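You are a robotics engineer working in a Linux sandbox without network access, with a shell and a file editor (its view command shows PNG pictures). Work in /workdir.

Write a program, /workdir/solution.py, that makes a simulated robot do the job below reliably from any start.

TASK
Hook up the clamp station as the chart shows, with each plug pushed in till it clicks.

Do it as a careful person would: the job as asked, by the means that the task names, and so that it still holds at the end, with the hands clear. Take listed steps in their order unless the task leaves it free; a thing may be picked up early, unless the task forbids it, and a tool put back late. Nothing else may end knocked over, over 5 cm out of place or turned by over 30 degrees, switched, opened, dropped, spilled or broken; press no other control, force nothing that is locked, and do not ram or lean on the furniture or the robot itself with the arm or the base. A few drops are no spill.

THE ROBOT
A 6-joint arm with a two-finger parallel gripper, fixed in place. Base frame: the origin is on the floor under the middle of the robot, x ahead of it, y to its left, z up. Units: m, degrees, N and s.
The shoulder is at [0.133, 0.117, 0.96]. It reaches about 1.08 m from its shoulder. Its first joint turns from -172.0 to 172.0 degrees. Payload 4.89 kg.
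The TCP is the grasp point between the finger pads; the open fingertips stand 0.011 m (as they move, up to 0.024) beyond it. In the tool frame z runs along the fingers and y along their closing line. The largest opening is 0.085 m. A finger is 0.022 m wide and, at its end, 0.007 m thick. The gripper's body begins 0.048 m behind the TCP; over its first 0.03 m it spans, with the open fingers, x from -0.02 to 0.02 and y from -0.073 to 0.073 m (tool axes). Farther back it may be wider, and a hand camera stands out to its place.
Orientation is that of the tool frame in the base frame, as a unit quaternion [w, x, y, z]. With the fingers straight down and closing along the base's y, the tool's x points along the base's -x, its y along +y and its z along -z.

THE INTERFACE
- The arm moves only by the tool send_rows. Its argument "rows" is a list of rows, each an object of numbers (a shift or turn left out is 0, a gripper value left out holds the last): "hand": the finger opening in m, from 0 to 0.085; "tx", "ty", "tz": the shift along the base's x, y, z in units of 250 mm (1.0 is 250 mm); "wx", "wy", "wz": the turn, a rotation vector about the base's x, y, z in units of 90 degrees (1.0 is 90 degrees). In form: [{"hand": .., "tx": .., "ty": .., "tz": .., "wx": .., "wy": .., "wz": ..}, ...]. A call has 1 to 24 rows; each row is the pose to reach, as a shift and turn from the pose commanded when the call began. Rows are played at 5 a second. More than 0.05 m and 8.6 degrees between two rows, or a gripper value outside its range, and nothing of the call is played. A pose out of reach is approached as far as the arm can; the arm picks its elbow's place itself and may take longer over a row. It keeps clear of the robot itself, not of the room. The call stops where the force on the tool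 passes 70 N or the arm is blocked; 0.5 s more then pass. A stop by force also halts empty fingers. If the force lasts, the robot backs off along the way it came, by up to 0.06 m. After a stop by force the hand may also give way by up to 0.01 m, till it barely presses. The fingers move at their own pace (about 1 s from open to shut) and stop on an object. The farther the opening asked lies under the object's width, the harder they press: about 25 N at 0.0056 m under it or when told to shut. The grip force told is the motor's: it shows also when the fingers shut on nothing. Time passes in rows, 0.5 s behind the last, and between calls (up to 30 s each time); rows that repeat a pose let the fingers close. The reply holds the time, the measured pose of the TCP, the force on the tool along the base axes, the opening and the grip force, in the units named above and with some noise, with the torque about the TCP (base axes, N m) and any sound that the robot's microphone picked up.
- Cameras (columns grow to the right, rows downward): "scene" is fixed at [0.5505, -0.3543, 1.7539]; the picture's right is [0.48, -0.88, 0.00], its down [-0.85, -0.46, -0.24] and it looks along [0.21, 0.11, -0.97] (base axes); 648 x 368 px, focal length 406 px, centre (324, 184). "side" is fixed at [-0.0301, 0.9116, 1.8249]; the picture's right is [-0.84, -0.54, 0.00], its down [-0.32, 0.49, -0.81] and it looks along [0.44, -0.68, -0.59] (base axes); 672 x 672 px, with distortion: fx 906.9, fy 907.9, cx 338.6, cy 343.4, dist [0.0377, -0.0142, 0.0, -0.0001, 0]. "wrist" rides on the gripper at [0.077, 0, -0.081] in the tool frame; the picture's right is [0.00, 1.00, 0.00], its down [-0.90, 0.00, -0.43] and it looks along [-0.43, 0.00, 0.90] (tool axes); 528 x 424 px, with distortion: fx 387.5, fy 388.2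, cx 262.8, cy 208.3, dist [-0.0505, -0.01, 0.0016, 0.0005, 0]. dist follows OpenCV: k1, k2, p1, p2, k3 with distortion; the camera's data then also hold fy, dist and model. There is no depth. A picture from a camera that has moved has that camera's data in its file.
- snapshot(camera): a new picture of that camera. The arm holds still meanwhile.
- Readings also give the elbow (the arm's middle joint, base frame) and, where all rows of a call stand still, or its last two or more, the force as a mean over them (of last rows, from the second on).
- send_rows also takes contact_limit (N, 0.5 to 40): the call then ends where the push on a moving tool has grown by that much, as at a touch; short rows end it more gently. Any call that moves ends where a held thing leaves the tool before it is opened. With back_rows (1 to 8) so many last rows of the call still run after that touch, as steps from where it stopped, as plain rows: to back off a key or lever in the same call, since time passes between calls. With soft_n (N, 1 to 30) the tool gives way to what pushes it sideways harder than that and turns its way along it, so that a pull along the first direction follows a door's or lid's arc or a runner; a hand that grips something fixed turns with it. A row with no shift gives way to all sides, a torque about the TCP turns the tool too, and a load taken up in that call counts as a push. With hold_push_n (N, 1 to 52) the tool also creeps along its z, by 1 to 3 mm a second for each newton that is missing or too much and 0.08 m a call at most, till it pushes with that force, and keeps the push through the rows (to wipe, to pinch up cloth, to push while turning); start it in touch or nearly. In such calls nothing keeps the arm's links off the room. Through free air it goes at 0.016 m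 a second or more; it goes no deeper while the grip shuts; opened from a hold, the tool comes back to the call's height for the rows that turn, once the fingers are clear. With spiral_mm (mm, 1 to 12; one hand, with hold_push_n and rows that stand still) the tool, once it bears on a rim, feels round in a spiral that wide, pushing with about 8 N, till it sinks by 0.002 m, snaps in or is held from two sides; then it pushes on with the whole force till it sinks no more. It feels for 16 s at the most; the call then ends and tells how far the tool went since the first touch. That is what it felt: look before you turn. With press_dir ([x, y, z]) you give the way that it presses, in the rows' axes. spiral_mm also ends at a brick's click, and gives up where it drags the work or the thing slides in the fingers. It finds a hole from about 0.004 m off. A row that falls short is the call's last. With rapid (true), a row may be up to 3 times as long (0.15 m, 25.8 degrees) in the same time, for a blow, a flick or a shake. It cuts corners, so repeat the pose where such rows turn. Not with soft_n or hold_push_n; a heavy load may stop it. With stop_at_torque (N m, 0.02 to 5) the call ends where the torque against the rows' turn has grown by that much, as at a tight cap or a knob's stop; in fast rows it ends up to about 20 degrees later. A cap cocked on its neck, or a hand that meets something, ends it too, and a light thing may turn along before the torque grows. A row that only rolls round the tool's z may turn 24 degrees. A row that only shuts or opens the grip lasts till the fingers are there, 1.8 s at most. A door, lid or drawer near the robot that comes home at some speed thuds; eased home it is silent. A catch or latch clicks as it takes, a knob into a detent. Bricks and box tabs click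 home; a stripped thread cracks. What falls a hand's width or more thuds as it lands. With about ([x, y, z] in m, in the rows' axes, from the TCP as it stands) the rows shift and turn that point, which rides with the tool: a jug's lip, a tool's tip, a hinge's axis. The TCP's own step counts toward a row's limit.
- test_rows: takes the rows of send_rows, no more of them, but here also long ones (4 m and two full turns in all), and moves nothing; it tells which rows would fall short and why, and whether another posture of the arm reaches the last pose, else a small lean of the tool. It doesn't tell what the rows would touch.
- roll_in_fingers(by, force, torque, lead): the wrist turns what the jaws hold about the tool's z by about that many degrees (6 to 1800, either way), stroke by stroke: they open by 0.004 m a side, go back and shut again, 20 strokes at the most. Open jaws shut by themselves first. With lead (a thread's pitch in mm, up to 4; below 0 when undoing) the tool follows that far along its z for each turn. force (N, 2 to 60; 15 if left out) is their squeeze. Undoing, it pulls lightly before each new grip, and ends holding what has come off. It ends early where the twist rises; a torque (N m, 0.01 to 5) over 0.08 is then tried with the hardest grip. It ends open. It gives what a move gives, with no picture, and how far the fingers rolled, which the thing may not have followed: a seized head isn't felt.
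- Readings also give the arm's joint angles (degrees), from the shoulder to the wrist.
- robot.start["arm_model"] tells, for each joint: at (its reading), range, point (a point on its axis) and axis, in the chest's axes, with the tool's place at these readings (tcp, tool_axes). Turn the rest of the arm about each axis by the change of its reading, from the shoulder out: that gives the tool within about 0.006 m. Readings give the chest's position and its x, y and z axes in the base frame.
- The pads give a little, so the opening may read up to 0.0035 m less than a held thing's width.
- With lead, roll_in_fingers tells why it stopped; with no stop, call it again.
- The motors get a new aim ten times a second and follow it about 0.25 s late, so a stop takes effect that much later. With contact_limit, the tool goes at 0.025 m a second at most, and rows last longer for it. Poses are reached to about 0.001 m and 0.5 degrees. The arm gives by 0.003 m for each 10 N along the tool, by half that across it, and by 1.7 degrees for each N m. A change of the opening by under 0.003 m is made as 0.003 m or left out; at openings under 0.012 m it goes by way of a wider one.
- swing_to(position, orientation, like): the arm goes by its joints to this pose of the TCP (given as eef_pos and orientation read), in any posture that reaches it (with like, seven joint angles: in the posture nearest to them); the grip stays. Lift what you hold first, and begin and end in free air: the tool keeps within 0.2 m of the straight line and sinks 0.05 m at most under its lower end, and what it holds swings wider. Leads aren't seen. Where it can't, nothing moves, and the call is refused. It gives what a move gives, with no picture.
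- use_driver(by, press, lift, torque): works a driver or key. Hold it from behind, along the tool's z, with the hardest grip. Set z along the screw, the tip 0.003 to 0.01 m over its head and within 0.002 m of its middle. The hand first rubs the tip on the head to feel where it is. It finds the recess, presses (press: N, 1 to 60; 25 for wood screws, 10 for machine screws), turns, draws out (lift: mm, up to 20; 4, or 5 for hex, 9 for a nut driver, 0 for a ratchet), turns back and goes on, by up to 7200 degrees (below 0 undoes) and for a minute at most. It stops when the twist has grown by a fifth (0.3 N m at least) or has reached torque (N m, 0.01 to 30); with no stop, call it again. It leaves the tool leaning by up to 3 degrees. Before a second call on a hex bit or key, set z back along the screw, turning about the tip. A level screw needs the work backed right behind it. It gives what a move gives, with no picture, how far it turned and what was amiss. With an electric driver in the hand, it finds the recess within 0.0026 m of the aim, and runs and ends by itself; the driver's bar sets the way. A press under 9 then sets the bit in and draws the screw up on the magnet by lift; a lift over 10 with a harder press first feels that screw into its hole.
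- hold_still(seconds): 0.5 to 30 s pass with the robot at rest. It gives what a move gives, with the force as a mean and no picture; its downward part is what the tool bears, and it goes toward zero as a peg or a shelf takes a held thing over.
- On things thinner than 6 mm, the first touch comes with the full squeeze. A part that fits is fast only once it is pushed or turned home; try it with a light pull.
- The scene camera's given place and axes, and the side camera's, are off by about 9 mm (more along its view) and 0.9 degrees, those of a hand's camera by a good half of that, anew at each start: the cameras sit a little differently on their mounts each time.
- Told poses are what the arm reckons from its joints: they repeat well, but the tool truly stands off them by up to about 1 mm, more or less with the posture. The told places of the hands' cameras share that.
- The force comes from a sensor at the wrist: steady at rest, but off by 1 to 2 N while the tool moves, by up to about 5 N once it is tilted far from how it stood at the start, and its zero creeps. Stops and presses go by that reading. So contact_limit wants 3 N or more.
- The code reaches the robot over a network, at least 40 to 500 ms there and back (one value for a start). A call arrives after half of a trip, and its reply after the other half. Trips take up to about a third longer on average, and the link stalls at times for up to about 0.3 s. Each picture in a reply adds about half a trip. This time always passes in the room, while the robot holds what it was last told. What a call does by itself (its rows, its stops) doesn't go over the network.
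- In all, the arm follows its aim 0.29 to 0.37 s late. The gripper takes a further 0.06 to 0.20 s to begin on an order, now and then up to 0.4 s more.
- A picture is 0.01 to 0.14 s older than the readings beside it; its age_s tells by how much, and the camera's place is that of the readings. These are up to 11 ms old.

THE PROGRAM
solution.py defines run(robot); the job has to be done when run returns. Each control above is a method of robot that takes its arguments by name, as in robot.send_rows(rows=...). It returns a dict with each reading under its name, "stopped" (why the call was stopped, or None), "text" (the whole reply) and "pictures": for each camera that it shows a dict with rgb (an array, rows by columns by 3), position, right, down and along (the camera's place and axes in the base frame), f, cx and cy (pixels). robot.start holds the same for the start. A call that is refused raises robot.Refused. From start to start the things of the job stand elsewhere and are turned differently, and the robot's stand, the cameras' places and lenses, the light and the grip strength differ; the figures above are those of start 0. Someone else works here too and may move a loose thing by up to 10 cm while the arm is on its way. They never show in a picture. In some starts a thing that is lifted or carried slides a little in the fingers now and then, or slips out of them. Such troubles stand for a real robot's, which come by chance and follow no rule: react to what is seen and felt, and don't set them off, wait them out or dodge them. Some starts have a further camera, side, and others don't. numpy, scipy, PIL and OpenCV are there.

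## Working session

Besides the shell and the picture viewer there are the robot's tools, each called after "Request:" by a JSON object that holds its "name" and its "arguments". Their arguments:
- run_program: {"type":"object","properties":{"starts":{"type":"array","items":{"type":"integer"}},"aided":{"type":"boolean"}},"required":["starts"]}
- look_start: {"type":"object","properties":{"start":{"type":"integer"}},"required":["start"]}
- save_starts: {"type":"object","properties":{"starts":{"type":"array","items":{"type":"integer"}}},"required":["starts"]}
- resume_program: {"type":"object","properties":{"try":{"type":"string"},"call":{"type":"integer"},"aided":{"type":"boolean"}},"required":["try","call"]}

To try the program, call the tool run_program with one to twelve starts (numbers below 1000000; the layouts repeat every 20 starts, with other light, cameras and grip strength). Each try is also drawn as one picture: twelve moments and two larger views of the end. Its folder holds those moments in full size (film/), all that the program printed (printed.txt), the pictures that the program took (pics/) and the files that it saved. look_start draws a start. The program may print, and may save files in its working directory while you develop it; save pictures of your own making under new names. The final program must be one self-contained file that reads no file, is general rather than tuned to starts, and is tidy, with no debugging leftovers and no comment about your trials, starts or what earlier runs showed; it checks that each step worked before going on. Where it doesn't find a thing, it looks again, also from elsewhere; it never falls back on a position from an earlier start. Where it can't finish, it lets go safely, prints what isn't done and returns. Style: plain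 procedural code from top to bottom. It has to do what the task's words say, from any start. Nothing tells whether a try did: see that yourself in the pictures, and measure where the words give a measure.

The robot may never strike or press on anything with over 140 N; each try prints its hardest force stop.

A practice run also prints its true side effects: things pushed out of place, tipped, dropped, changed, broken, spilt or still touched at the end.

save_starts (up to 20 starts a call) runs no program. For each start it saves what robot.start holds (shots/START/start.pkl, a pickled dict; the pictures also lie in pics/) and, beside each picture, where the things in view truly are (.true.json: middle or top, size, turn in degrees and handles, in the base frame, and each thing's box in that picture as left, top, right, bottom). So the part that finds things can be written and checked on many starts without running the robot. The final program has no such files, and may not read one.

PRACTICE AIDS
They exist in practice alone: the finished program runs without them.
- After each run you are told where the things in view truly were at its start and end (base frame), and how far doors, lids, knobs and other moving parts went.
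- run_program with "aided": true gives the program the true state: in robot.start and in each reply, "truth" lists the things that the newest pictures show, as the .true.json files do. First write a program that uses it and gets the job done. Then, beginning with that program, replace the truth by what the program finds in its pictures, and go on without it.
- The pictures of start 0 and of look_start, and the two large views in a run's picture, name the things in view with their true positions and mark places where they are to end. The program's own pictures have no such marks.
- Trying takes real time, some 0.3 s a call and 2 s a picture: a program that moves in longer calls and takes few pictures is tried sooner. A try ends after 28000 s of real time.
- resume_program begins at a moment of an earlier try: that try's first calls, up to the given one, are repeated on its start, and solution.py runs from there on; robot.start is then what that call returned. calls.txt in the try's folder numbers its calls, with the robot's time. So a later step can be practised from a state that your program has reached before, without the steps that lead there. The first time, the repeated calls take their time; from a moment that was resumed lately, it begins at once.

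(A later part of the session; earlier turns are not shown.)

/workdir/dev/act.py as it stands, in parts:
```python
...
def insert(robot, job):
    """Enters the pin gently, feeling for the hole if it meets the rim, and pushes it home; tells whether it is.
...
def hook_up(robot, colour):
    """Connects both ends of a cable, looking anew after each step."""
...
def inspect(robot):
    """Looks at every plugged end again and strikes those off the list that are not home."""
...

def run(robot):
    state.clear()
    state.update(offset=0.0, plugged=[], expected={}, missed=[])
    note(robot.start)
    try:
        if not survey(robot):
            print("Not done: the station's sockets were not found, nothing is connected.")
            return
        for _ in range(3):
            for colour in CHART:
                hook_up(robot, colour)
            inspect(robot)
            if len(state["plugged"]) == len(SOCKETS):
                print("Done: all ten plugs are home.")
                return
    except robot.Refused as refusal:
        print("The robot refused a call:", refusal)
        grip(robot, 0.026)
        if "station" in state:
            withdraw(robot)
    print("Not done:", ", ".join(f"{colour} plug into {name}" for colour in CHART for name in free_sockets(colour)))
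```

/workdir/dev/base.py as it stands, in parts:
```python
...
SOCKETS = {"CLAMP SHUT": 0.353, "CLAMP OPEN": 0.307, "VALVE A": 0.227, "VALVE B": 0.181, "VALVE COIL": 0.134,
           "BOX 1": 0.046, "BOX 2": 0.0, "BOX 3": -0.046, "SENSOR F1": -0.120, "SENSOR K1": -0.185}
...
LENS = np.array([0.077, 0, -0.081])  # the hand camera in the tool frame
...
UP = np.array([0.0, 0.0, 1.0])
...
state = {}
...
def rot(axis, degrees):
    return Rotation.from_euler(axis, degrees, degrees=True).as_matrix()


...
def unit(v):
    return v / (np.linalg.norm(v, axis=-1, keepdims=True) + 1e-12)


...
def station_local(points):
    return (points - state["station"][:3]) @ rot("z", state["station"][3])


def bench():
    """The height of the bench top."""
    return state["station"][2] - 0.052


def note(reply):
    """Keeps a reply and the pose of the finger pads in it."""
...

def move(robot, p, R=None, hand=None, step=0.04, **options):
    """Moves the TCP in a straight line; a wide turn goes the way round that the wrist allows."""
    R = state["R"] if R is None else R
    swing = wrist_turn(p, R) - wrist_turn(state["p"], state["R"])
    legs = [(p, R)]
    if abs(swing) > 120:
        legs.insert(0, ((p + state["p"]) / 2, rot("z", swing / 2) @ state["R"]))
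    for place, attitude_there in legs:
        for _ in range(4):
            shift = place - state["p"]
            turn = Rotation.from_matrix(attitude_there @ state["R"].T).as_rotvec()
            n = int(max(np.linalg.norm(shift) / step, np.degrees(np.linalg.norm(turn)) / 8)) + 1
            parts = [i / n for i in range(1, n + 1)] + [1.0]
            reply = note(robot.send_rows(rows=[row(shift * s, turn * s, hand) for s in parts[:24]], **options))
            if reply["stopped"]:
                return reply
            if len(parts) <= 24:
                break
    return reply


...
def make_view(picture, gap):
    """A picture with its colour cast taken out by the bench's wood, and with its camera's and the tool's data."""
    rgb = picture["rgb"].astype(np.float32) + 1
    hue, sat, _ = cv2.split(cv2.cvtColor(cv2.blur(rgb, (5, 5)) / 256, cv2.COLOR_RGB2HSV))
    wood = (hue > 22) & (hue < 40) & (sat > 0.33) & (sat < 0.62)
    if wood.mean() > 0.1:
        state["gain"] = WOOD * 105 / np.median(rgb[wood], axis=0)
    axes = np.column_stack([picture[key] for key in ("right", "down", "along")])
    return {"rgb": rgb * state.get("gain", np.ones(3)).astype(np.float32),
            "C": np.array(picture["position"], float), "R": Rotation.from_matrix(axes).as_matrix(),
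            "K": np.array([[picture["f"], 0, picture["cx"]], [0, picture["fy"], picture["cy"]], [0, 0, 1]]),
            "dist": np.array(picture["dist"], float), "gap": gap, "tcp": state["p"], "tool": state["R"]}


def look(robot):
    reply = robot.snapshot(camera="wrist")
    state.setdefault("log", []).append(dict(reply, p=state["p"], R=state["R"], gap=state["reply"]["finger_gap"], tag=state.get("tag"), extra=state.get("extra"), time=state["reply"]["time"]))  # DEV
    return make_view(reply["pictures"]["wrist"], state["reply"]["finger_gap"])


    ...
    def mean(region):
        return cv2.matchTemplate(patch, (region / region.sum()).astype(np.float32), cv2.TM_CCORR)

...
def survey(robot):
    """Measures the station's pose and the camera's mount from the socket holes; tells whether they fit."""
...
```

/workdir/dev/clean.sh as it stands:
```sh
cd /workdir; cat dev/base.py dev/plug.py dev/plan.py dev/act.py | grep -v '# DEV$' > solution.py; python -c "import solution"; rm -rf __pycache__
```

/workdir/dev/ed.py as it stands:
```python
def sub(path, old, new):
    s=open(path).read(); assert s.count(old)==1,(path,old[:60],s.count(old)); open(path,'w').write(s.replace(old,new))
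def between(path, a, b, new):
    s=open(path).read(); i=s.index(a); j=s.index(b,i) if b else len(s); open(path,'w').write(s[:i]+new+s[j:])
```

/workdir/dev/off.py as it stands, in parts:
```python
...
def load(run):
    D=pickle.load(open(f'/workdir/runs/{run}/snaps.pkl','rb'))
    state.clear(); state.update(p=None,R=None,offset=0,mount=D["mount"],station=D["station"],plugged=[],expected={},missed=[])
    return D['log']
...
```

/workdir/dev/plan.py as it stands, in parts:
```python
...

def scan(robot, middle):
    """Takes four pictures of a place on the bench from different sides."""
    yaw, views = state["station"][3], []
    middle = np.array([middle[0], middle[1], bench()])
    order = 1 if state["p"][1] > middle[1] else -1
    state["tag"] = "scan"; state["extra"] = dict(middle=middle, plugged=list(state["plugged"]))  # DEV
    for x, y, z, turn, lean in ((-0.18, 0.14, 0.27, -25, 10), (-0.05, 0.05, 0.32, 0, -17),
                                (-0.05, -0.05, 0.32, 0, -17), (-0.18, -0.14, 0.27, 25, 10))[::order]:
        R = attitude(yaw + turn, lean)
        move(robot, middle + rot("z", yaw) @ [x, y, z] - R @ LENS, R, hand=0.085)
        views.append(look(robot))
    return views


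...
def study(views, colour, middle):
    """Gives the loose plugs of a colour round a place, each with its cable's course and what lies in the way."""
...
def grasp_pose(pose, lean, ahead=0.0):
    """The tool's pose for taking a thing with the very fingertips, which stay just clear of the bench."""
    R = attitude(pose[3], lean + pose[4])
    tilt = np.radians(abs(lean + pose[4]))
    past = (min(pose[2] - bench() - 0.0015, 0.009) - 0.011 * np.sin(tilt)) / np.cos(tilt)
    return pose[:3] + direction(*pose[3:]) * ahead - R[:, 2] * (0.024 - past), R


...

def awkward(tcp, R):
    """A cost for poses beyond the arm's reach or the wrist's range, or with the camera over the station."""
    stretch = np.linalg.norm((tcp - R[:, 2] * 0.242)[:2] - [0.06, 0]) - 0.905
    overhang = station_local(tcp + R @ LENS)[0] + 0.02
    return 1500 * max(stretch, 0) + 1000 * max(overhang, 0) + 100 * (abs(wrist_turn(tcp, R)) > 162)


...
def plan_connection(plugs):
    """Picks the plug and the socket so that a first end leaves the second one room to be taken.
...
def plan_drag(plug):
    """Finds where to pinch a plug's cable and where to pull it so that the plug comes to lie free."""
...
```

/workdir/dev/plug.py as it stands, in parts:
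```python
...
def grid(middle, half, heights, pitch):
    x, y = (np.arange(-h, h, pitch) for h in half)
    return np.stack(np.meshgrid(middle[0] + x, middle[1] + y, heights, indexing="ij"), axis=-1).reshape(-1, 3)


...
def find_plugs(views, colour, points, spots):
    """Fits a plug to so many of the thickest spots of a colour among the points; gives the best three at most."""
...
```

```bash
cd /workdir && cat > tmp/rep204.py <<'E'
import sys,json,glob,cv2,numpy as np
sys.path.insert(0,'/workdir'); import solution as M
run='020_start204'
calls=[int(l.split()[0]) for l in open(f'runs/{run}/calls.txt') if 'snapshot' in l]
F=sorted(glob.glob(f'/workdir/runs/{run}/pics/*_wrist.png'))[1:]
def pic(f): return dict(json.load(open(f[:-3]+'json')),rgb=cv2.imread(f)[:,:,::-1].copy())
class Fake:
    i=0
    def snapshot(s,camera): s.i+=1; return dict(pictures=dict(wrist=pic(F[s.i-1])))
M.move=lambda *a,**k:None
M.state.update(offset=0.0,plugged=[s for s in M.SOCKETS if s!='BOX 3'],expected={},missed=[],p=np.zeros(3),R=np.eye(3),reply=dict(finger_gap=0.085))
R=Fake(); print(M.survey(R),M.state['station'].round(3))
for first in (367,377,413,455,489):
    R.i=calls.index(first); V=[M.look(R) for _ in range(4)]
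    middle=np.mean([v['C'] for v in V],axis=0)+[0.115,0,0]; middle[2]=M.bench()
    P=M.study(V,'green',middle)
    print(first,'middle',M.station_local(middle).round(3),len(P))
    for v in V:
        pts=M.grid(middle,(0.12,0.2),[M.bench()+0.0085],0.003)
        print('   single',[(M.station_local(p['pose'][:3]).round(3).tolist(),round(p['pose'][3]),round(float(p['score']),2)) for p in M.find_plugs([v],'green',pts,30)[:1]])
    if P:
        j,w=M.plan_connection(P)
        tcp,Rr=M.grasp_pose(j['pose'],j['lean'],j['ahead'])
        print('  ',M.station_local(j['pose'][:3]).round(3),j['pose'].round(3),'cost',round(j['cost'],1),'lean',j['lean'],'awk',round(M.awkward(tcp,Rr),1),
          'stretch',round(np.linalg.norm((tcp - Rr[:, 2] * 0.242)[:2] - [0.06, 0]) - 0.905,4),'over',round(M.station_local(tcp + Rr @ M.LENS)[0] + 0.02,4))
        d=M.plan_drag(w['plug']); print('   drag',d and round(d['cost'],1))
E
python tmp/rep204.py; rm -rf __pycache__
```

```text
True [ 0.884 -0.275  0.792  0.075]
367 middle [-0.124 -0.312 -0.052] 0
   single [([-0.072, -0.354, -0.043], -44, 1.0)]
   single [([-0.09, -0.365, -0.043], -52, 1.0)]
   single [([-0.109, -0.373, -0.043], -60, 1.0)]
   single [([-0.141, -0.376, -0.044], -74, 0.98)]
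377 middle [-0.183 -0.315 -0.052] 0
   single [([-0.191, -0.365, -0.044], -87, 1.0)]
   single [([-0.204, -0.36, -0.044], -91, 1.0)]
   single [([-0.215, -0.355, -0.044], -96, 1.0)]
   single [([-0.229, -0.347, -0.044], -103, 1.0)]
413 middle [-0.096 -0.264 -0.052] 0
   single [([-0.045, -0.378, -0.044], -54, 1.0)]
   single [([-0.036, -0.377, -0.044], -50, 1.0)]
   single [([-0.029, -0.376, -0.044], -48, 1.0)]
   single [([-0.021, -0.375, -0.044], -45, 1.0)]
455 middle [-0.067 -0.251 -0.052] 1
   single [([-0.018, -0.375, -0.044], -46, 1.0)]
   single [([-0.018, -0.375, -0.044], -46, 1.0)]
   single [([-0.018, -0.375, -0.044], -47, 1.0)]
   single [([-0.018, -0.375, -0.044], -46, 1.0)]
   [-0.018 -0.375 -0.043] [  0.866  -0.65    0.75  -44.563  -1.822] cost 11.3 lean 30 awk 4.9 stretch 0.0033 over -0.0833
   drag 50.7
489 middle [-0.067 -0.251 -0.052] 0
   single [([-0.018, -0.375, -0.044], -46, 1.0)]
   single [([-0.018, -0.375, -0.044], -47, 1.0)]
   single [([-0.018, -0.375, -0.044], -44, 1.0)]
   single [([-0.018, -0.375, -0.044], -47, 1.0)]
```

```bash
cd /workdir && cat > tmp/rep204b.py <<'E'
exec(open('tmp/rep204.py').read().split('for first in')[0])
for first in (455,489):
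    R.i=calls.index(first); V=[M.look(R) for _ in range(4)]
    middle=np.array([0.866,-0.65,M.bench()])
    for v in V:
        print('  cam',(v['C']-middle).round(3), v['R'][:,2].round(2))
    P=M.study(V,'green',middle)
    j,w=M.plan_connection(P)
    print(first,'cost',round(j['cost'],1),'own',len(P[0]['own']),'others',len(P[0]['others']), 'own z',np.percentile(P[0]['own'][:,2]-M.bench(),[5,50,95]).round(3))
# where the wrist stood in every picture
rows=[]
for f in F:
    p=pic(f); ax=np.column_stack([p[k] for k in ('right','down','along')])
    T=ax@np.array([[0,1,0],[-0.9,0,-0.434],[-0.434,0,0.9]])
    tcp=np.array(p['position'])-T@M.LENS; w=tcp-T[:,2]*0.242
    rows.append((np.linalg.norm(w[:2]-[0.06,0]),w[2],*w[:2]))
rows=np.array(rows); print(rows[np.argsort(-rows[:,0])[:30]].round(3))
E
python tmp/rep204b.py; rm -rf __pycache__
```

```text
True [ 0.884 -0.275  0.792  0.075]
  cam [-0.18   0.139  0.271] [ 0.53 -0.25 -0.81]
  cam [-0.157  0.121  0.282] [ 0.47 -0.19 -0.86]
  cam [-0.157  0.121  0.282] [ 0.47 -0.19 -0.86]
  cam [-0.159  0.115  0.28 ] [ 0.48 -0.18 -0.86]
455 cost 45.0 own 3347 others 240 own z [0.004 0.024 0.068]
  cam [-0.18   0.14   0.271] [ 0.53 -0.25 -0.81]
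  cam [-0.158  0.121  0.282] [ 0.47 -0.19 -0.86]
  cam [-0.158  0.122  0.282] [ 0.46 -0.19 -0.87]
  cam [-0.16   0.115  0.281] [ 0.47 -0.18 -0.86]
489 cost 42.0 own 3038 others 240 own z [0.002 0.022 0.066]
[[ 0.901  0.979  0.77  -0.556]
 [ 0.897  1.187  0.767 -0.552]
 [ 0.897  1.18   0.684 -0.645]
 [ 0.897  1.188  0.767 -0.552]
 [ 0.897  1.184  0.713 -0.614]
 [ 0.896  1.189  0.77  -0.547]
 [ 0.896  1.186  0.729 -0.596]
 [ 0.896  1.181  0.689 -0.639]
 [ 0.896  1.188  0.769 -0.548]
 [ 0.896  1.188  0.769 -0.548]
 [ 0.896  1.188  0.769 -0.548]
 [ 0.895  1.19   0.751 -0.57 ]
 [ 0.895  1.191  0.757 -0.56 ]
 [ 0.895  1.191  0.757 -0.56 ]
 [ 0.894  1.19   0.634 -0.686]
 [ 0.892  1.181  0.558 -0.74 ]
 [ 0.891  1.193  0.83  -0.448]
 [ 0.89   1.194  0.829 -0.448]
 [ 0.889  1.194  0.73  -0.585]
 [ 0.889  1.194  0.731 -0.583]
 [ 0.887  1.193  0.742 -0.567]
 [ 0.887  1.193  0.743 -0.566]
 [ 0.885  1.193  0.877 -0.341]
 [ 0.884  1.193  0.875 -0.344]
 [ 0.884  1.192  0.862 -0.374]
 [ 0.884  1.192  0.862 -0.373]
 [ 0.884  1.193  0.878 -0.335]
 [ 0.883  1.191  0.85  -0.396]
 [ 0.883  1.191  0.79  -0.497]
 [ 0.883  1.192  0.906 -0.252]]
```

```bash
cd /workdir && cp -r dev old/dev_020 && PYTHONPATH=dev python - <<'E'
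from ed import *
import subprocess
print(subprocess.run("grep -n 'def scan\\|def awkward\\|def wrist_turn\\|stretch' dev/*.py",shell=True,capture_output=True,text=True).stdout)
sub('dev/base.py','''def move(robot, p, R=None''','''def overreach(p, R):
    """About how far the wrist would stand beyond the arm's reach with the tool at this pose."""
    wrist = p - R[:, 2] * 0.242
    return np.linalg.norm(wrist[:2] - [0.06, 0]) - 0.905 + 0.1 * max(wrist[2] - 1, 0)


def move(robot, p, R=None''')
f=[p for p in ('dev/plug.py','dev/plan.py','dev/act.py') if 'def scan(' in open(p).read()][0]
sub(f,'''    """Takes four pictures of a place on the bench from different sides."""''','''    """Takes four pictures of a place on the bench from different sides; views out of reach are slanted till in reach."""''')
sub(f,'''    order = 1 if state["p"][1] > middle[1] else -1
''','''    order = 1 if state["p"][1] > middle[1] else -1
    slant = Rotation.from_rotvec(0.04 * unit(np.cross(middle, UP))).as_matrix()
''')
sub(f,'''        move(robot, middle + rot("z", yaw) @ [x, y, z] - R @ LENS, R, hand=0.085)
''','''        offset = rot("z", yaw) @ [x, y, z] - R @ LENS
        while overreach(middle + offset, R) > -0.005 and (slant @ offset)[2] > 0.14:
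            offset, R = slant @ offset, slant @ R
        move(robot, middle + offset, R, hand=0.085)
''')
f=[p for p in ('dev/plug.py','dev/plan.py','dev/act.py') if 'def awkward(' in open(p).read()][0]
sub(f,'''    stretch = np.linalg.norm((tcp - R[:, 2] * 0.242)[:2] - [0.06, 0]) - 0.905
''','')
sub(f,'''1500 * max(stretch, 0) + 1000''','''1500 * max(overreach(tcp, R), 0) + 1000''')
E
sed -i 's/different sides; views out of reach are slanted till in reach\./different sides, more slantwise where the place is far./' dev/*.py
sh dev/clean.sh; diff old/sol020_clean.py solution.py; awk 'length>120' solution.py
cat > tmp/mk.py <<'E'
exec(open('tmp/rep204.py').read().split('for first in')[0])
R=Fake()
s=open('solution.py').read()
s=s[:s.index('def run(robot):')]+f'''def run(robot):
    state.update(offset=0.0, plugged=[s for s in SOCKETS if s != "BOX 3"], expected={{}}, missed=[],
                 station=np.array({M.state['station'].tolist()}), mount=np.array({M.state['mount'].tolist()}))
    note(robot.start)
    global look, plan_connection
    old, old_plan = look, plan_connection
    def look(robot):
        v = old(robot); print("view", v["C"].round(3), v["R"][:, 2].round(2), round(overreach(state["p"], state["R"]), 3)); return v
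    def plan_connection(p):
        j, w = old_plan(p); print("cost", j["cost"], j["pose"].round(3), len(p[0]["own"])); return j, w
    hook_up(robot, "green")
    inspect(robot)
    print(state["plugged"])
'''
open('solution.py','w').write(s)
E
cp solution.py old/sol021_clean.py; python tmp/mk.py; rm -rf __pycache__; tail -15 solution.py
```

```text
dev/base.py:103:def wrist_turn(p, R):
dev/exp_scan.py:2:def scan_poses(middle):
dev/plan.py:28:def scan(robot, middle):
dev/plan.py:119:    """The loose cables that hide a stretch of this one from above, each with the place where it does."""
dev/plan.py:239:def awkward(tcp, R):
dev/plan.py:241:    stretch = np.linalg.norm((tcp - R[:, 2] * 0.242)[:2] - [0.06, 0]) - 0.905
dev/plan.py:243:    return 1500 * max(stretch, 0) + 1000 * max(overhang, 0) + 100 * (abs(wrist_turn(tcp, R)) > 162)
dev/plan.py:285:    """The stretches along the station that plugged cables stand over."""
dev/plan.py:401:                stretch = np.linalg.norm(end - station_point([-0.044, anchor, -0.02]))
dev/plan.py:402:                cost += 500 * max(stretch - 0.8 * pinch["slack"], 0)

107a108,113
> def overreach(p, R):
>     """About how far the wrist would stand beyond the arm's reach with the tool at this pose."""
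>     wrist = p - R[:, 2] * 0.242
>     return np.linalg.norm(wrist[:2] - [0.06, 0]) - 0.905 + 0.1 * max(wrist[2] - 1, 0)
> 
> 
513c519
<     """Takes four pictures of a place on the bench from different sides."""
---
>     """Takes four pictures of a place on the bench from different sides, more slantwise where the place is far."""
516a523
>     slant = Rotation.from_rotvec(0.04 * unit(np.cross(middle, UP))).as_matrix()
520c527,530
<         move(robot, middle + rot("z", yaw) @ [x, y, z] - R @ LENS, R, hand=0.085)
---
>         offset = rot("z", yaw) @ [x, y, z] - R @ LENS
>         while overreach(middle + offset, R) > -0.005 and (slant @ offset)[2] > 0.14:
>             offset, R = slant @ offset, slant @ R
>         move(robot, middle + offset, R, hand=0.085)
723d732
<     stretch = np.linalg.norm((tcp - R[:, 2] * 0.242)[:2] - [0.06, 0]) - 0.905
725c734
<     return 1500 * max(stretch, 0) + 1000 * max(overhang, 0) + 100 * (abs(wrist_turn(tcp, R)) > 162)
---
>     return 1500 * max(overreach(tcp, R), 0) + 1000 * max(overhang, 0) + 100 * (abs(wrist_turn(tcp, R)) > 162)
True [ 0.884 -0.275  0.792  0.075]


def run(robot):
    state.update(offset=0.0, plugged=[s for s in SOCKETS if s != "BOX 3"], expected={}, missed=[],
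                 station=np.array([0.8838442823035177, -0.2748150694629595, 0.7920775482370828, 0.07451055610321315]), mount=np.array([-0.0029949839016565898, -0.0054674273265008415, 0.005053509304192988, -0.0009018460273011252, -0.0022390859630728012, 0.00448929804990321]))
    note(robot.start)
    global look, plan_connection
    old, old_plan = look, plan_connection
    def look(robot):
        v = old(robot); print("view", v["C"].round(3), v["R"][:, 2].round(2), round(overreach(state["p"], state["R"]), 3)); return v
    def plan_connection(p):
        j, w = old_plan(p); print("cost", j["cost"], j["pose"].round(3), len(p[0]["own"])); return j, w
    hook_up(robot, "green")
    inspect(robot)
    print(state["plugged"])
```

Request:
{"name": "resume_program", "arguments": {"try": "020_start204", "call": 451}}

```text
start 204: the program ran to its end; ended at 849 s after 53 calls; force stops 0; side effects: none; picture: runs/021_start204/film.png
truly, at the start (base frame, m): blue hose middle [0.75, 0.141, 0.744]; blue plug middle [0.856, 0.148, 0.748], turned -106.0 degrees; blue plug middle [0.836, 0.079, 0.748], turned -106.0 degrees; red hose middle [0.66, -0.01, 0.744]; red plug middle [0.767, -0.015, 0.748], turned -112.0 degrees; red plug middle [0.74, -0.082, 0.748], turned -112.0 degrees; grey lead middle [0.714, -0.216, 0.747]; grey plug middle [0.797, -0.149, 0.748], turned -71.0 degrees; grey plug middle [0.818, -0.218, 0.748], turned -69.0 degrees; yellow lead middle [0.692, -0.302, 0.745]; yellow plug middle [0.795, -0.282, 0.749], turned -101.0 degrees; yellow plug middle [0.784, -0.358, 0.748], turned -99.0 degrees; green lead middle [0.64, -0.397, 0.743]; green plug middle [0.743, -0.419, 0.748], turned -121.0 degrees; green plug middle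 [0.705, -0.48, 0.748], turned -121.0 degrees
truly, at the end (base frame, m): blue hose middle [0.771, -0.007, 0.779]; blue plug middle [0.87, 0.032, 0.792], turned -90.0 degrees; blue plug middle [0.87, -0.048, 0.792], turned -90.0 degrees; red hose middle [0.777, -0.008, 0.78]; red plug middle [0.87, 0.078, 0.792], turned -89.0 degrees; red plug middle [0.87, -0.094, 0.792], turned -91.0 degrees; grey lead middle [0.773, -0.208, 0.781]; grey plug middle [0.868, -0.141, 0.792], turned -90.0 degrees; grey plug middle [0.868, -0.275, 0.792], turned -90.0 degrees; yellow lead middle [0.776, -0.311, 0.778]; yellow plug middle [0.868, -0.229, 0.792], turned -90.0 degrees; yellow plug middle [0.868, -0.395, 0.792], turned -90.0 degrees; green lead middle [0.79, -0.385, 0.777]; green plug middle [0.868, -0.46, 0.792], turned -90.0 degrees; green plug middle [0.868, -0.321, 0.792], turned -90.0 degrees
view [ 0.634 -0.475  1.122] [ 0.46 -0.01 -0.89] -0.076
view [ 0.686 -0.511  1.011] [ 0.53 -0.24 -0.81] -0.032
view [ 0.711 -0.522  1.001] [ 0.48 -0.24 -0.84] -0.021
view [ 0.681 -0.599  1.007] [ 0.55 -0.31 -0.77] -0.019
view [ 0.612 -0.735  0.974] [ 0.74  0.08 -0.67] -0.02
cost 3.4 [  0.867  -0.65    0.748 -44.775  -0.597] 454
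view [ 0.752 -0.537  0.871] [ 0.57 -0.58 -0.58] -0.034
view [ 0.779 -0.565  0.8  ] [ 0.59 -0.58 -0.56] -0.005
view [ 0.711 -0.322  0.844] [ 0.82 -0.   -0.57] -0.188
view [ 0.653 -0.149  1.01 ] [ 0.53  0.25 -0.81] -0.238
view [ 0.783 -0.058  1.062] [ 0.14  0.   -0.99] -0.039
view [0.782 0.041 1.06 ] [ 0.15 -0.   -0.99] -0.041
view [0.652 0.132 1.011] [ 0.53 -0.25 -0.81] -0.241
view [ 0.653 -0.076  1.011] [ 0.53 -0.25 -0.81] -0.243
view [ 0.783 -0.165  1.06 ] [ 0.15 -0.   -0.99] -0.025
view [ 0.771 -0.262  1.059] [ 0.19 -0.01 -0.98] -0.019
view [ 0.653 -0.355  1.011] [ 0.53  0.24 -0.82] -0.168
view [ 0.654 -0.253  1.011] [ 0.52 -0.25 -0.82] -0.192
view [ 0.76  -0.331  1.055] [ 0.22 -0.03 -0.98] -0.011
view [ 0.726 -0.415  1.05 ] [ 0.32 -0.08 -0.94] -0.023
view [ 0.653 -0.532  1.011] [ 0.53  0.24 -0.81] -0.071
['CLAMP SHUT', 'CLAMP OPEN', 'VALVE A', 'VALVE B', 'VALVE COIL', 'BOX 1', 'BOX 2', 'SENSOR F1', 'SENSOR K1', 'BOX 3']
```

```bash
cd /workdir && sh dev/clean.sh && cmp solution.py old/sol021_clean.py && tail -22 solution.py
```

```text
def run(robot):
    state.clear()
    state.update(offset=0.0, plugged=[], expected={}, missed=[])
    note(robot.start)
    try:
        if not survey(robot):
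            print("Not done: the station's sockets were not found, nothing is connected.")
            return
        for _ in range(3):
            for colour in CHART:
                hook_up(robot, colour)
            inspect(robot)
            if len(state["plugged"]) == len(SOCKETS):
                print("Done: all ten plugs are home.")
                return
    except robot.Refused as refusal:
        print("The robot refused a call:", refusal)
        grip(robot, 0.026)
        if "station" in state:
            withdraw(robot)
    print("Not done:", ", ".join(f"{colour} plug into {name}" for colour in CHART for name in free_sockets(colour)))
```

Request:
{"name": "run_program", "arguments": {"starts": [220,221,222,223,224,225,226,227,228,229,230,231]}}

```text
start 220: the program ran to its end; ended at 682 s after 329 calls; force stops 0; side effects: none; picture: runs/022_start220/film.png
truly, at the start (base frame, m): blue hose middle [0.653, 0.159, 0.744]; blue plug middle [0.757, 0.137, 0.748], turned -122.0 degrees; blue plug middle [0.719, 0.076, 0.748], turned -121.0 degrees; red hose middle [0.615, -0.106, 0.744]; red plug middle [0.702, -0.043, 0.748], turned -74.0 degrees; red plug middle [0.722, -0.112, 0.748], turned -73.0 degrees; grey lead middle [0.699, -0.199, 0.744]; grey plug middle [0.8, -0.166, 0.748], turned -92.0 degrees; grey plug middle [0.797, -0.238, 0.748], turned -92.0 degrees; yellow lead middle [0.633, -0.348, 0.744]; yellow plug middle [0.73, -0.306, 0.748], turned -86.0 degrees; yellow plug middle [0.735, -0.378, 0.748], turned -86.0 degrees; green lead middle [0.655, -0.495, 0.744]; green plug middle [0.754, -0.459, 0.748], turned -90.0 degrees; green plug middle [0.754, -0.531, 0.748], turned -90.0 degrees
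truly, at the end (base frame, m): blue hose middle [0.72, -0.007, 0.781]; blue plug middle [0.82, 0.032, 0.792], turned -90.0 degrees; blue plug middle [0.82, -0.048, 0.792], turned -90.0 degrees; red hose middle [0.726, -0.008, 0.782]; red plug middle [0.82, 0.078, 0.792], turned -90.0 degrees; red plug middle [0.82, -0.094, 0.792], turned -91.0 degrees; grey lead middle [0.724, -0.208, 0.775]; grey plug middle [0.818, -0.141, 0.792], turned -90.0 degrees; grey plug middle [0.818, -0.275, 0.792], turned -90.0 degrees; yellow lead middle [0.726, -0.314, 0.779]; yellow plug middle [0.818, -0.229, 0.792], turned -90.0 degrees; yellow plug middle [0.818, -0.395, 0.792], turned -90.0 degrees; green lead middle [0.74, -0.384, 0.778]; green plug middle [0.818, -0.46, 0.792], turned -92.0 degrees; green plug middle [0.818, -0.321, 0.792], turned -90.0 degrees
Done: all ten plugs are home.

start 221: the program ran to its end; ended at 704 s after 338 calls; force stops 0; side effects: none; picture: runs/022_start221/film.png
truly, at the start (base frame, m): blue hose middle [0.643, 0.154, 0.744]; blue plug middle [0.718, 0.229, 0.748], turned -65.0 degrees; blue plug middle [0.749, 0.164, 0.748], turned -65.0 degrees; red hose middle [0.61, -0.018, 0.746]; red plug middle [0.683, 0.059, 0.748], turned -63.0 degrees; red plug middle [0.714, 0.003, 0.749], turned -60.0 degrees; grey lead middle [0.635, -0.064, 0.744]; grey plug middle [0.739, -0.082, 0.748], turned -120.0 degrees; grey plug middle [0.703, -0.144, 0.748], turned -120.0 degrees; yellow lead middle [0.679, -0.227, 0.744]; yellow plug middle [0.778, -0.194, 0.748], turned -91.0 degrees; yellow plug middle [0.778, -0.262, 0.748], turned -90.0 degrees; green lead middle [0.628, -0.325, 0.744]; green plug middle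 [0.729, -0.335, 0.748], turned -115.0 degrees; green plug middle [0.712, -0.387, 0.748], turned -108.0 degrees
truly, at the end (base frame, m): blue hose middle [0.72, 0.093, 0.781]; blue plug middle [0.82, 0.132, 0.792], turned -90.0 degrees; blue plug middle [0.82, 0.052, 0.792], turned -90.0 degrees; red hose middle [0.726, 0.092, 0.782]; red plug middle [0.82, 0.178, 0.792], turned -90.0 degrees; red plug middle [0.82, 0.006, 0.792], turned -91.0 degrees; grey lead middle [0.725, -0.109, 0.775]; grey plug middle [0.818, -0.041, 0.793], turned -90.0 degrees; grey plug middle [0.818, -0.175, 0.792], turned -90.0 degrees; yellow lead middle [0.726, -0.213, 0.777]; yellow plug middle [0.818, -0.129, 0.792], turned -90.0 degrees; yellow plug middle [0.818, -0.295, 0.792], turned -90.0 degrees; green lead middle [0.738, -0.28, 0.791]; green plug middle [0.818, -0.36, 0.793], turned -91.0 degrees; green plug middle [0.818, -0.221, 0.792], turned -90.0 degrees
Done: all ten plugs are home.

start 222: the program ran to its end; ended at 714 s after 360 calls; force stops 0; side effects: none; picture: runs/022_start222/film.png
truly, at the start (base frame, m): blue hose middle [0.523, 0.109, 0.742]; blue plug middle [0.628, 0.091, 0.748], turned -119.0 degrees; blue plug middle [0.594, 0.028, 0.749], turned -119.0 degrees; red hose middle [0.612, -0.073, 0.744]; red plug middle [0.698, -0.009, 0.748], turned -73.0 degrees; red plug middle [0.719, -0.078, 0.748], turned -73.0 degrees; grey lead middle [0.568, -0.201, 0.744]; grey plug middle [0.67, -0.175, 0.748], turned -96.0 degrees; grey plug middle [0.663, -0.247, 0.748], turned -96.0 degrees; yellow lead middle [0.635, -0.308, 0.744]; yellow plug middle [0.741, -0.305, 0.748], turned -108.0 degrees; yellow plug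 middle [0.718, -0.373, 0.748], turned -108.0 degrees; green lead middle [0.571, -0.478, 0.744]; green plug middle [0.662, -0.424, 0.748], turned -79.0 degrees; green plug middle [0.675, -0.495, 0.748], turned -79.0 degrees
truly, at the end (base frame, m): blue hose middle [0.67, -0.01, 0.784]; blue plug middle [0.77, 0.032, 0.792], turned -90.0 degrees; blue plug middle [0.77, -0.048, 0.792], turned -90.0 degrees; red hose middle [0.677, -0.008, 0.778]; red plug middle [0.77, 0.078, 0.792], turned -90.0 degrees; red plug middle [0.77, -0.094, 0.792], turned -91.0 degrees; grey lead middle [0.675, -0.207, 0.774]; grey plug middle [0.768, -0.141, 0.792], turned -90.0 degrees; grey plug middle [0.768, -0.275, 0.792], turned -90.0 degrees; yellow lead middle [0.677, -0.313, 0.776]; yellow plug middle [0.768, -0.229, 0.792], turned -90.0 degrees; yellow plug middle [0.768, -0.395, 0.792], turned -90.0 degrees; green lead middle [0.688, -0.379, 0.791]; green plug middle [0.768, -0.46, 0.792], turned -91.0 degrees; green plug middle [0.768, -0.321, 0.793], turned -91.0 degrees
Done: all ten plugs are home.

start 223: the program ran to its end; ended at 738 s after 446 calls; force stops 0; side effects: none; picture: runs/022_start223/film.png
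truly, at the start (base frame, m): blue hose middle [0.514, 0.129, 0.744]; blue plug middle [0.621, 0.138, 0.748], turned -105.0 degrees; blue plug middle [0.602, 0.068, 0.748], turned -105.0 degrees; red hose middle [0.469, -0.03, 0.744]; red plug middle [0.573, -0.002, 0.748], turned -95.0 degrees; red plug middle [0.567, -0.074, 0.748], turned -95.0 degrees; grey lead middle [0.512, -0.124, 0.744]; grey plug middle [0.617, -0.122, 0.748], turned -109.0 degrees; grey plug middle [0.594, -0.19, 0.748], turned -109.0 degrees; yellow lead middle [0.517, -0.274, 0.744]; yellow plug middle [0.622, -0.262, 0.748], turned -104.0 degrees; yellow plug middle [0.605, -0.332, 0.748], turned -104.0 degrees; green lead middle [0.515, -0.421, 0.744]; green plug middle [0.621, -0.423, 0.748], turned -111.0 degrees; green plug middle [0.595, -0.49, 0.748], turned -111.0 degrees
truly, at the end (base frame, m): blue hose middle [0.572, 0.05, 0.779]; blue plug middle [0.67, 0.082, 0.792], turned -90.0 degrees; blue plug middle [0.67, 0.002, 0.792], turned -90.0 degrees; red hose middle [0.576, 0.043, 0.784]; red plug middle [0.67, 0.127, 0.792], turned -88.0 degrees; red plug middle [0.67, -0.043, 0.792], turned -92.0 degrees; grey lead middle [0.574, -0.157, 0.776]; grey plug middle [0.668, -0.091, 0.792], turned -90.0 degrees; grey plug middle [0.668, -0.225, 0.792], turned -90.0 degrees; yellow lead middle [0.576, -0.263, 0.779]; yellow plug middle [0.669, -0.179, 0.792], turned -90.0 degrees; yellow plug middle [0.668, -0.345, 0.792], turned -90.0 degrees; green lead middle [0.589, -0.336, 0.777]; green plug middle [0.668, -0.41, 0.792], turned -90.0 degrees; green plug middle [0.669, -0.271, 0.792], turned -90.0 degrees
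Done: all ten plugs are home.

start 224: the program ran to its end; ended at 628 s after 387 calls; force stops 0; side effects: none; picture: runs/022_start224/film.png
truly, at the start (base frame, m): blue hose middle [0.75, 0.141, 0.744]; blue plug middle [0.856, 0.148, 0.748], turned -106.0 degrees; blue plug middle [0.836, 0.079, 0.748], turned -106.0 degrees; red hose middle [0.66, -0.01, 0.744]; red plug middle [0.767, -0.015, 0.748], turned -112.0 degrees; red plug middle [0.74, -0.082, 0.748], turned -112.0 degrees; grey lead middle [0.714, -0.216, 0.747]; grey plug middle [0.797, -0.149, 0.748], turned -71.0 degrees; grey plug middle [0.818, -0.218, 0.748], turned -69.0 degrees; yellow lead middle [0.692, -0.302, 0.745]; yellow plug middle [0.795, -0.282, 0.749], turned -101.0 degrees; yellow plug middle [0.784, -0.358, 0.748], turned -99.0 degrees; green lead middle [0.64, -0.397, 0.743]; green plug middle [0.743, -0.419, 0.748], turned -121.0 degrees; green plug middle [0.705, -0.48, 0.748], turned -121.0 degrees
truly, at the end (base frame, m): blue hose middle [0.771, -0.006, 0.779]; blue plug middle [0.87, 0.032, 0.792], turned -90.0 degrees; blue plug middle [0.87, -0.048, 0.792], turned -90.0 degrees; red hose middle [0.777, -0.008, 0.78]; red plug middle [0.87, 0.078, 0.792], turned -89.0 degrees; red plug middle [0.87, -0.094, 0.792], turned -91.0 degrees; grey lead middle [0.773, -0.209, 0.781]; grey plug middle [0.868, -0.141, 0.792], turned -90.0 degrees; grey plug middle [0.868, -0.275, 0.792], turned -90.0 degrees; yellow lead middle [0.776, -0.312, 0.778]; yellow plug middle [0.868, -0.229, 0.792], turned -90.0 degrees; yellow plug middle [0.868, -0.395, 0.792], turned -90.0 degrees; green lead middle [0.791, -0.383, 0.779]; green plug middle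 [0.868, -0.46, 0.792], turned -90.0 degrees; green plug middle [0.868, -0.321, 0.792], turned -90.0 degrees
Done: all ten plugs are home.

start 225: the program ran to its end; ended at 612 s after 329 calls; force stops 0; side effects: none; picture: runs/022_start225/film.png
truly, at the start (base frame, m): blue hose middle [0.582, 0.235, 0.744]; blue plug middle [0.686, 0.259, 0.748], turned -96.0 degrees; blue plug middle [0.678, 0.188, 0.748], turned -96.0 degrees; red hose middle [0.653, 0.064, 0.744]; red plug middle [0.753, 0.101, 0.748], turned -90.0 degrees; red plug middle [0.754, 0.029, 0.748], turned -90.0 degrees; grey lead middle [0.639, -0.054, 0.744]; grey plug middle [0.741, -0.027, 0.748], turned -95.0 degrees; grey plug middle [0.734, -0.099, 0.748], turned -95.0 degrees; yellow lead middle [0.645, -0.187, 0.744]; yellow plug middle [0.748, -0.165, 0.748], turned -98.0 degrees; yellow plug middle [0.738, -0.236, 0.748], turned -98.0 degrees; green lead middle [0.646, -0.321, 0.744]; green plug middle [0.747, -0.29, 0.748], turned -93.0 degrees; green plug middle [0.744, -0.362, 0.748], turned -93.0 degrees
truly, at the end (base frame, m): blue hose middle [0.72, 0.143, 0.781]; blue plug middle [0.82, 0.182, 0.792], turned -90.0 degrees; blue plug middle [0.82, 0.102, 0.792], turned -90.0 degrees; red hose middle [0.726, 0.142, 0.782]; red plug middle [0.82, 0.228, 0.792], turned -89.0 degrees; red plug middle [0.82, 0.056, 0.792], turned -91.0 degrees; grey lead middle [0.724, -0.058, 0.777]; grey plug middle [0.818, 0.009, 0.793], turned -90.0 degrees; grey plug middle [0.818, -0.125, 0.792], turned -90.0 degrees; yellow lead middle [0.726, -0.163, 0.781]; yellow plug middle [0.818, -0.079, 0.793], turned -90.0 degrees; yellow plug middle [0.818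, -0.245, 0.792], turned -90.0 degrees; green lead middle [0.741, -0.233, 0.779]; green plug middle [0.818, -0.31, 0.792], turned -90.0 degrees; green plug middle [0.819, -0.171, 0.792], turned -90.0 degrees
Done: all ten plugs are home.

start 226: the program ran to its end; ended at 655 s after 380 calls; force stops 0; side effects: none; picture: runs/022_start226/film.png
truly, at the start (base frame, m): blue hose middle [0.54, 0.17, 0.744]; blue plug middle [0.646, 0.184, 0.748], turned -102.0 degrees; blue plug middle [0.631, 0.114, 0.748], turned -102.0 degrees; red hose middle [0.582, -0.113, 0.746]; red plug middle [0.68, -0.073, 0.748], turned -89.0 degrees; red plug middle [0.686, -0.145, 0.748], turned -89.0 degrees; grey lead middle [0.582, -0.145, 0.744]; grey plug middle [0.68, -0.109, 0.748], turned -90.0 degrees; grey plug middle [0.68, -0.181, 0.748], turned -90.0 degrees; yellow lead middle [0.542, -0.311, 0.747]; yellow plug middle [0.622, -0.228, 0.748], turned -59.0 degrees; yellow plug middle [0.638, -0.304, 0.748], turned -61.0 degrees; green lead middle [0.555, -0.399, 0.745]; green plug middle [0.642, -0.366, 0.749], turned -95.0 degrees; green plug middle [0.665, -0.431, 0.748], turned -90.0 degrees
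truly, at the end (base frame, m): blue hose middle [0.62, 0.043, 0.781]; blue plug middle [0.72, 0.082, 0.792], turned -90.0 degrees; blue plug middle [0.72, 0.002, 0.792], turned -90.0 degrees; red hose middle [0.627, 0.041, 0.782]; red plug middle [0.72, 0.128, 0.792], turned -90.0 degrees; red plug middle [0.72, -0.044, 0.792], turned -91.0 degrees; grey lead middle [0.625, -0.157, 0.773]; grey plug middle [0.718, -0.091, 0.792], turned -90.0 degrees; grey plug middle [0.718, -0.225, 0.792], turned -90.0 degrees; yellow lead middle [0.627, -0.269, 0.779]; yellow plug middle [0.718, -0.179, 0.792], turned -90.0 degrees; yellow plug middle [0.718, -0.345, 0.792], turned -91.0 degrees; green lead middle [0.624, -0.339, 0.776]; green plug middle [0.718, -0.271, 0.792], turned -90.0 degrees; green plug middle [0.718, -0.41, 0.792], turned -90.0 degrees
Done: all ten plugs are home.

start 227: the program ran to its end; ended at 684 s after 329 calls; force stops 0; side effects: none; picture: runs/022_start227/film.png
truly, at the start (base frame, m): blue hose middle [0.574, 0.063, 0.744]; blue plug middle [0.677, 0.092, 0.748], turned -94.0 degrees; blue plug middle [0.672, 0.02, 0.748], turned -93.0 degrees; red hose middle [0.576, -0.073, 0.744]; red plug middle [0.671, -0.025, 0.748], turned -83.0 degrees; red plug middle [0.681, -0.096, 0.748], turned -83.0 degrees; grey lead middle [0.625, -0.212, 0.744]; grey plug middle [0.707, -0.147, 0.748], turned -72.0 degrees; grey plug middle [0.73, -0.215, 0.748], turned -72.0 degrees; yellow lead middle [0.588, -0.303, 0.744]; yellow plug middle [0.692, -0.283, 0.748], turned -98.0 degrees; yellow plug middle [0.681, -0.354, 0.748], turned -98.0 degrees; green lead middle [0.637, -0.488, 0.744]; green plug middle [0.722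, -0.424, 0.748], turned -73.0 degrees; green plug middle [0.743, -0.493, 0.748], turned -73.0 degrees
truly, at the end (base frame, m): blue hose middle [0.67, -0.007, 0.781]; blue plug middle [0.77, 0.032, 0.792], turned -90.0 degrees; blue plug middle [0.77, -0.048, 0.792], turned -90.0 degrees; red hose middle [0.677, -0.009, 0.782]; red plug middle [0.77, 0.077, 0.792], turned -89.0 degrees; red plug middle [0.77, -0.094, 0.792], turned -91.0 degrees; grey lead middle [0.674, -0.208, 0.774]; grey plug middle [0.768, -0.141, 0.791], turned -90.0 degrees; grey plug middle [0.768, -0.275, 0.792], turned -91.0 degrees; yellow lead middle [0.676, -0.314, 0.779]; yellow plug middle [0.768, -0.229, 0.792], turned -90.0 degrees; yellow plug middle [0.768, -0.395, 0.792], turned -90.0 degrees; green lead middle [0.691, -0.384, 0.779]; green plug middle [0.768, -0.46, 0.792], turned -90.0 degrees; green plug middle [0.768, -0.322, 0.792], turned -89.0 degrees
Done: all ten plugs are home.

start 228: the program ran to its end; ended at 689 s after 401 calls; force stops 0; side effects: none; picture: runs/022_start228/film.png
truly, at the start (base frame, m): blue hose middle [0.492, 0.055, 0.745]; blue plug middle [0.58, 0.116, 0.748], turned -75.0 degrees; blue plug middle [0.599, 0.039, 0.749], turned -79.0 degrees; red hose middle [0.582, 0.056, 0.744]; red plug middle [0.683, 0.09, 0.748], turned -91.0 degrees; red plug middle [0.682, 0.018, 0.748], turned -91.0 degrees; grey lead middle [0.544, -0.084, 0.744]; grey plug middle [0.64, -0.039, 0.748], turned -85.0 degrees; grey plug middle [0.646, -0.111, 0.748], turned -85.0 degrees; yellow lead middle [0.557, -0.217, 0.744]; yellow plug middle [0.653, -0.174, 0.748], turned -86.0 degrees; yellow plug middle [0.658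, -0.246, 0.748], turned -86.0 degrees; green lead middle [0.585, -0.359, 0.744]; green plug middle [0.689, -0.344, 0.748], turned -102.0 degrees; green plug middle [0.675, -0.415, 0.748], turned -102.0 degrees
truly, at the end (base frame, m): blue hose middle [0.621, 0.091, 0.778]; blue plug middle [0.72, 0.132, 0.792], turned -90.0 degrees; blue plug middle [0.72, 0.052, 0.792], turned -90.0 degrees; red hose middle [0.626, 0.092, 0.783]; red plug middle [0.72, 0.177, 0.792], turned -89.0 degrees; red plug middle [0.72, 0.006, 0.792], turned -91.0 degrees; grey lead middle [0.624, -0.108, 0.776]; grey plug middle [0.718, -0.041, 0.792], turned -90.0 degrees; grey plug middle [0.718, -0.175, 0.793], turned -90.0 degrees; yellow lead middle [0.626, -0.213, 0.779]; yellow plug middle [0.718, -0.129, 0.792], turned -90.0 degrees; yellow plug middle [0.718, -0.295, 0.792], turned -90.0 degrees; green lead middle [0.641, -0.282, 0.781]; green plug middle [0.718, -0.36, 0.792], turned -90.0 degrees; green plug middle [0.718, -0.221, 0.792], turned -90.0 degrees
The fingers met something on their way down to the blue plug.
Done: all ten plugs are home.

start 229: the program ran to its end; ended at 631 s after 375 calls; force stops 0; side effects: none; picture: runs/022_start229/film.png
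truly, at the start (base frame, m): blue hose middle [0.46, 0.168, 0.744]; blue plug middle [0.562, 0.138, 0.748], turned -126.0 degrees; blue plug middle [0.52, 0.08, 0.748], turned -126.0 degrees; red hose middle [0.522, -0.004, 0.744]; red plug middle [0.627, 0.015, 0.748], turned -99.0 degrees; red plug middle [0.616, -0.056, 0.748], turned -99.0 degrees; grey lead middle [0.508, -0.193, 0.744]; grey plug middle [0.578, -0.118, 0.748], turned -63.0 degrees; grey plug middle [0.615, -0.179, 0.748], turned -64.0 degrees; yellow lead middle [0.518, -0.304, 0.744]; yellow plug middle [0.616, -0.256, 0.748], turned -82.0 degrees; yellow plug middle [0.617, -0.328, 0.748], turned -83.0 degrees; green lead middle [0.508, -0.44, 0.744]; green plug middle [0.605, -0.398, 0.748], turned -87.0 degrees; green plug middle [0.609, -0.47, 0.748], turned -86.0 degrees
truly, at the end (base frame, m): blue hose middle [0.57, 0.044, 0.78]; blue plug middle [0.67, 0.082, 0.792], turned -90.0 degrees; blue plug middle [0.67, 0.002, 0.792], turned -90.0 degrees; red hose middle [0.576, 0.043, 0.781]; red plug middle [0.67, 0.128, 0.792], turned -89.0 degrees; red plug middle [0.67, -0.043, 0.792], turned -92.0 degrees; grey lead middle [0.574, -0.159, 0.776]; grey plug middle [0.668, -0.091, 0.793], turned -89.0 degrees; grey plug middle [0.668, -0.225, 0.792], turned -90.0 degrees; yellow lead middle [0.576, -0.262, 0.78]; yellow plug middle [0.668, -0.178, 0.792], turned -92.0 degrees; yellow plug middle [0.668, -0.345, 0.792], turned -90.0 degrees; green lead middle [0.588, -0.334, 0.779]; green plug middle [0.668, -0.41, 0.792], turned -90.0 degrees; green plug middle [0.668, -0.271, 0.792], turned -90.0 degrees
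The green plug did not click into BOX 3.
Done: all ten plugs are home.

start 230: the program ran to its end; ended at 747 s after 374 calls; force stops 0; side effects: none; picture: runs/022_start230/film.png
truly, at the start (base frame, m): blue hose middle [0.684, 0.136, 0.744]; blue plug middle [0.784, 0.174, 0.748], turned -89.0 degrees; blue plug middle [0.785, 0.102, 0.748], turned -89.0 degrees; red hose middle [0.614, 0.003, 0.744]; red plug middle [0.72, -0.005, 0.748], turned -114.0 degrees; red plug middle [0.691, -0.07, 0.748], turned -114.0 degrees; grey lead middle [0.627, -0.141, 0.744]; grey plug middle [0.731, -0.129, 0.748], turned -103.0 degrees; grey plug middle [0.715, -0.199, 0.748], turned -103.0 degrees; yellow lead middle [0.644, -0.33, 0.746]; yellow plug middle [0.718, -0.256, 0.748], turned -64.0 degrees; yellow plug middle [0.746, -0.313, 0.749], turned -63.0 degrees; green lead middle [0.679, -0.386, 0.744]; green plug middle [0.784, -0.39, 0.748], turned -112.0 degrees; green plug middle [0.758, -0.456, 0.748], turned -112.0 degrees
truly, at the end (base frame, m): blue hose middle [0.721, 0.044, 0.779]; blue plug middle [0.82, 0.082, 0.792], turned -90.0 degrees; blue plug middle [0.82, 0.002, 0.792], turned -90.0 degrees; red hose middle [0.727, 0.042, 0.78]; red plug middle [0.82, 0.128, 0.792], turned -89.0 degrees; red plug middle [0.82, -0.044, 0.792], turned -91.0 degrees; grey lead middle [0.725, -0.159, 0.775]; grey plug middle [0.818, -0.091, 0.793], turned -89.0 degrees; grey plug middle [0.818, -0.225, 0.792], turned -90.0 degrees; yellow lead middle [0.726, -0.264, 0.777]; yellow plug middle [0.818, -0.179, 0.792], turned -90.0 degrees; yellow plug middle [0.818, -0.345, 0.791], turned -91.0 degrees; green lead middle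 [0.741, -0.334, 0.777]; green plug middle [0.818, -0.41, 0.792], turned -90.0 degrees; green plug middle [0.818, -0.271, 0.792], turned -90.0 degrees; station chart middle [1.068, -0.236, 0.873], turned -90.0 degrees
The yellow plug slipped out of the fingers.
Done: all ten plugs are home.

start 231: the program ran to its end; ended at 635 s after 385 calls; force stops 0; side effects: none; picture: runs/022_start231/film.png
truly, at the start (base frame, m): blue hose middle [0.504, 0.073, 0.738]; blue plug middle [0.587, 0.14, 0.749], turned -71.0 degrees; blue plug middle [0.61, 0.071, 0.748], turned -71.0 degrees; red hose middle [0.58, -0.057, 0.744]; red plug middle [0.662, 0.011, 0.748], turned -70.0 degrees; red plug middle [0.687, -0.056, 0.748], turned -70.0 degrees; grey lead middle [0.626, -0.177, 0.744]; grey plug middle [0.722, -0.134, 0.748], turned -86.0 degrees; grey plug middle [0.727, -0.206, 0.748], turned -86.0 degrees; yellow lead middle [0.619, -0.324, 0.744]; yellow plug middle [0.701, -0.257, 0.748], turned -71.0 degrees; yellow plug middle [0.725, -0.325, 0.748], turned -71.0 degrees; green lead middle [0.614, -0.489, 0.744]; green plug middle [0.691, -0.417, 0.748], turned -67.0 degrees; green plug middle [0.719, -0.484, 0.748], turned -67.0 degrees
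truly, at the end (base frame, m): blue hose middle [0.67, 0.043, 0.781]; blue plug middle [0.77, 0.082, 0.792], turned -90.0 degrees; blue plug middle [0.77, 0.002, 0.792], turned -90.0 degrees; red hose middle [0.676, 0.042, 0.782]; red plug middle [0.77, 0.127, 0.792], turned -89.0 degrees; red plug middle [0.77, -0.044, 0.792], turned -91.0 degrees; grey lead middle [0.674, -0.159, 0.776]; grey plug middle [0.768, -0.091, 0.793], turned -89.0 degrees; grey plug middle [0.768, -0.225, 0.792], turned -90.0 degrees; yellow lead middle [0.676, -0.264, 0.78]; yellow plug middle [0.768, -0.179, 0.792], turned -90.0 degrees; yellow plug middle [0.768, -0.345, 0.792], turned -90.0 degrees; green lead middle [0.688, -0.336, 0.778]; green plug middle [0.768, -0.41, 0.792], turned -90.0 degrees; green plug middle [0.768, -0.271, 0.792], turned -90.0 degrees
The grey plug slipped out of the fingers.
Done: all ten plugs are home.
```

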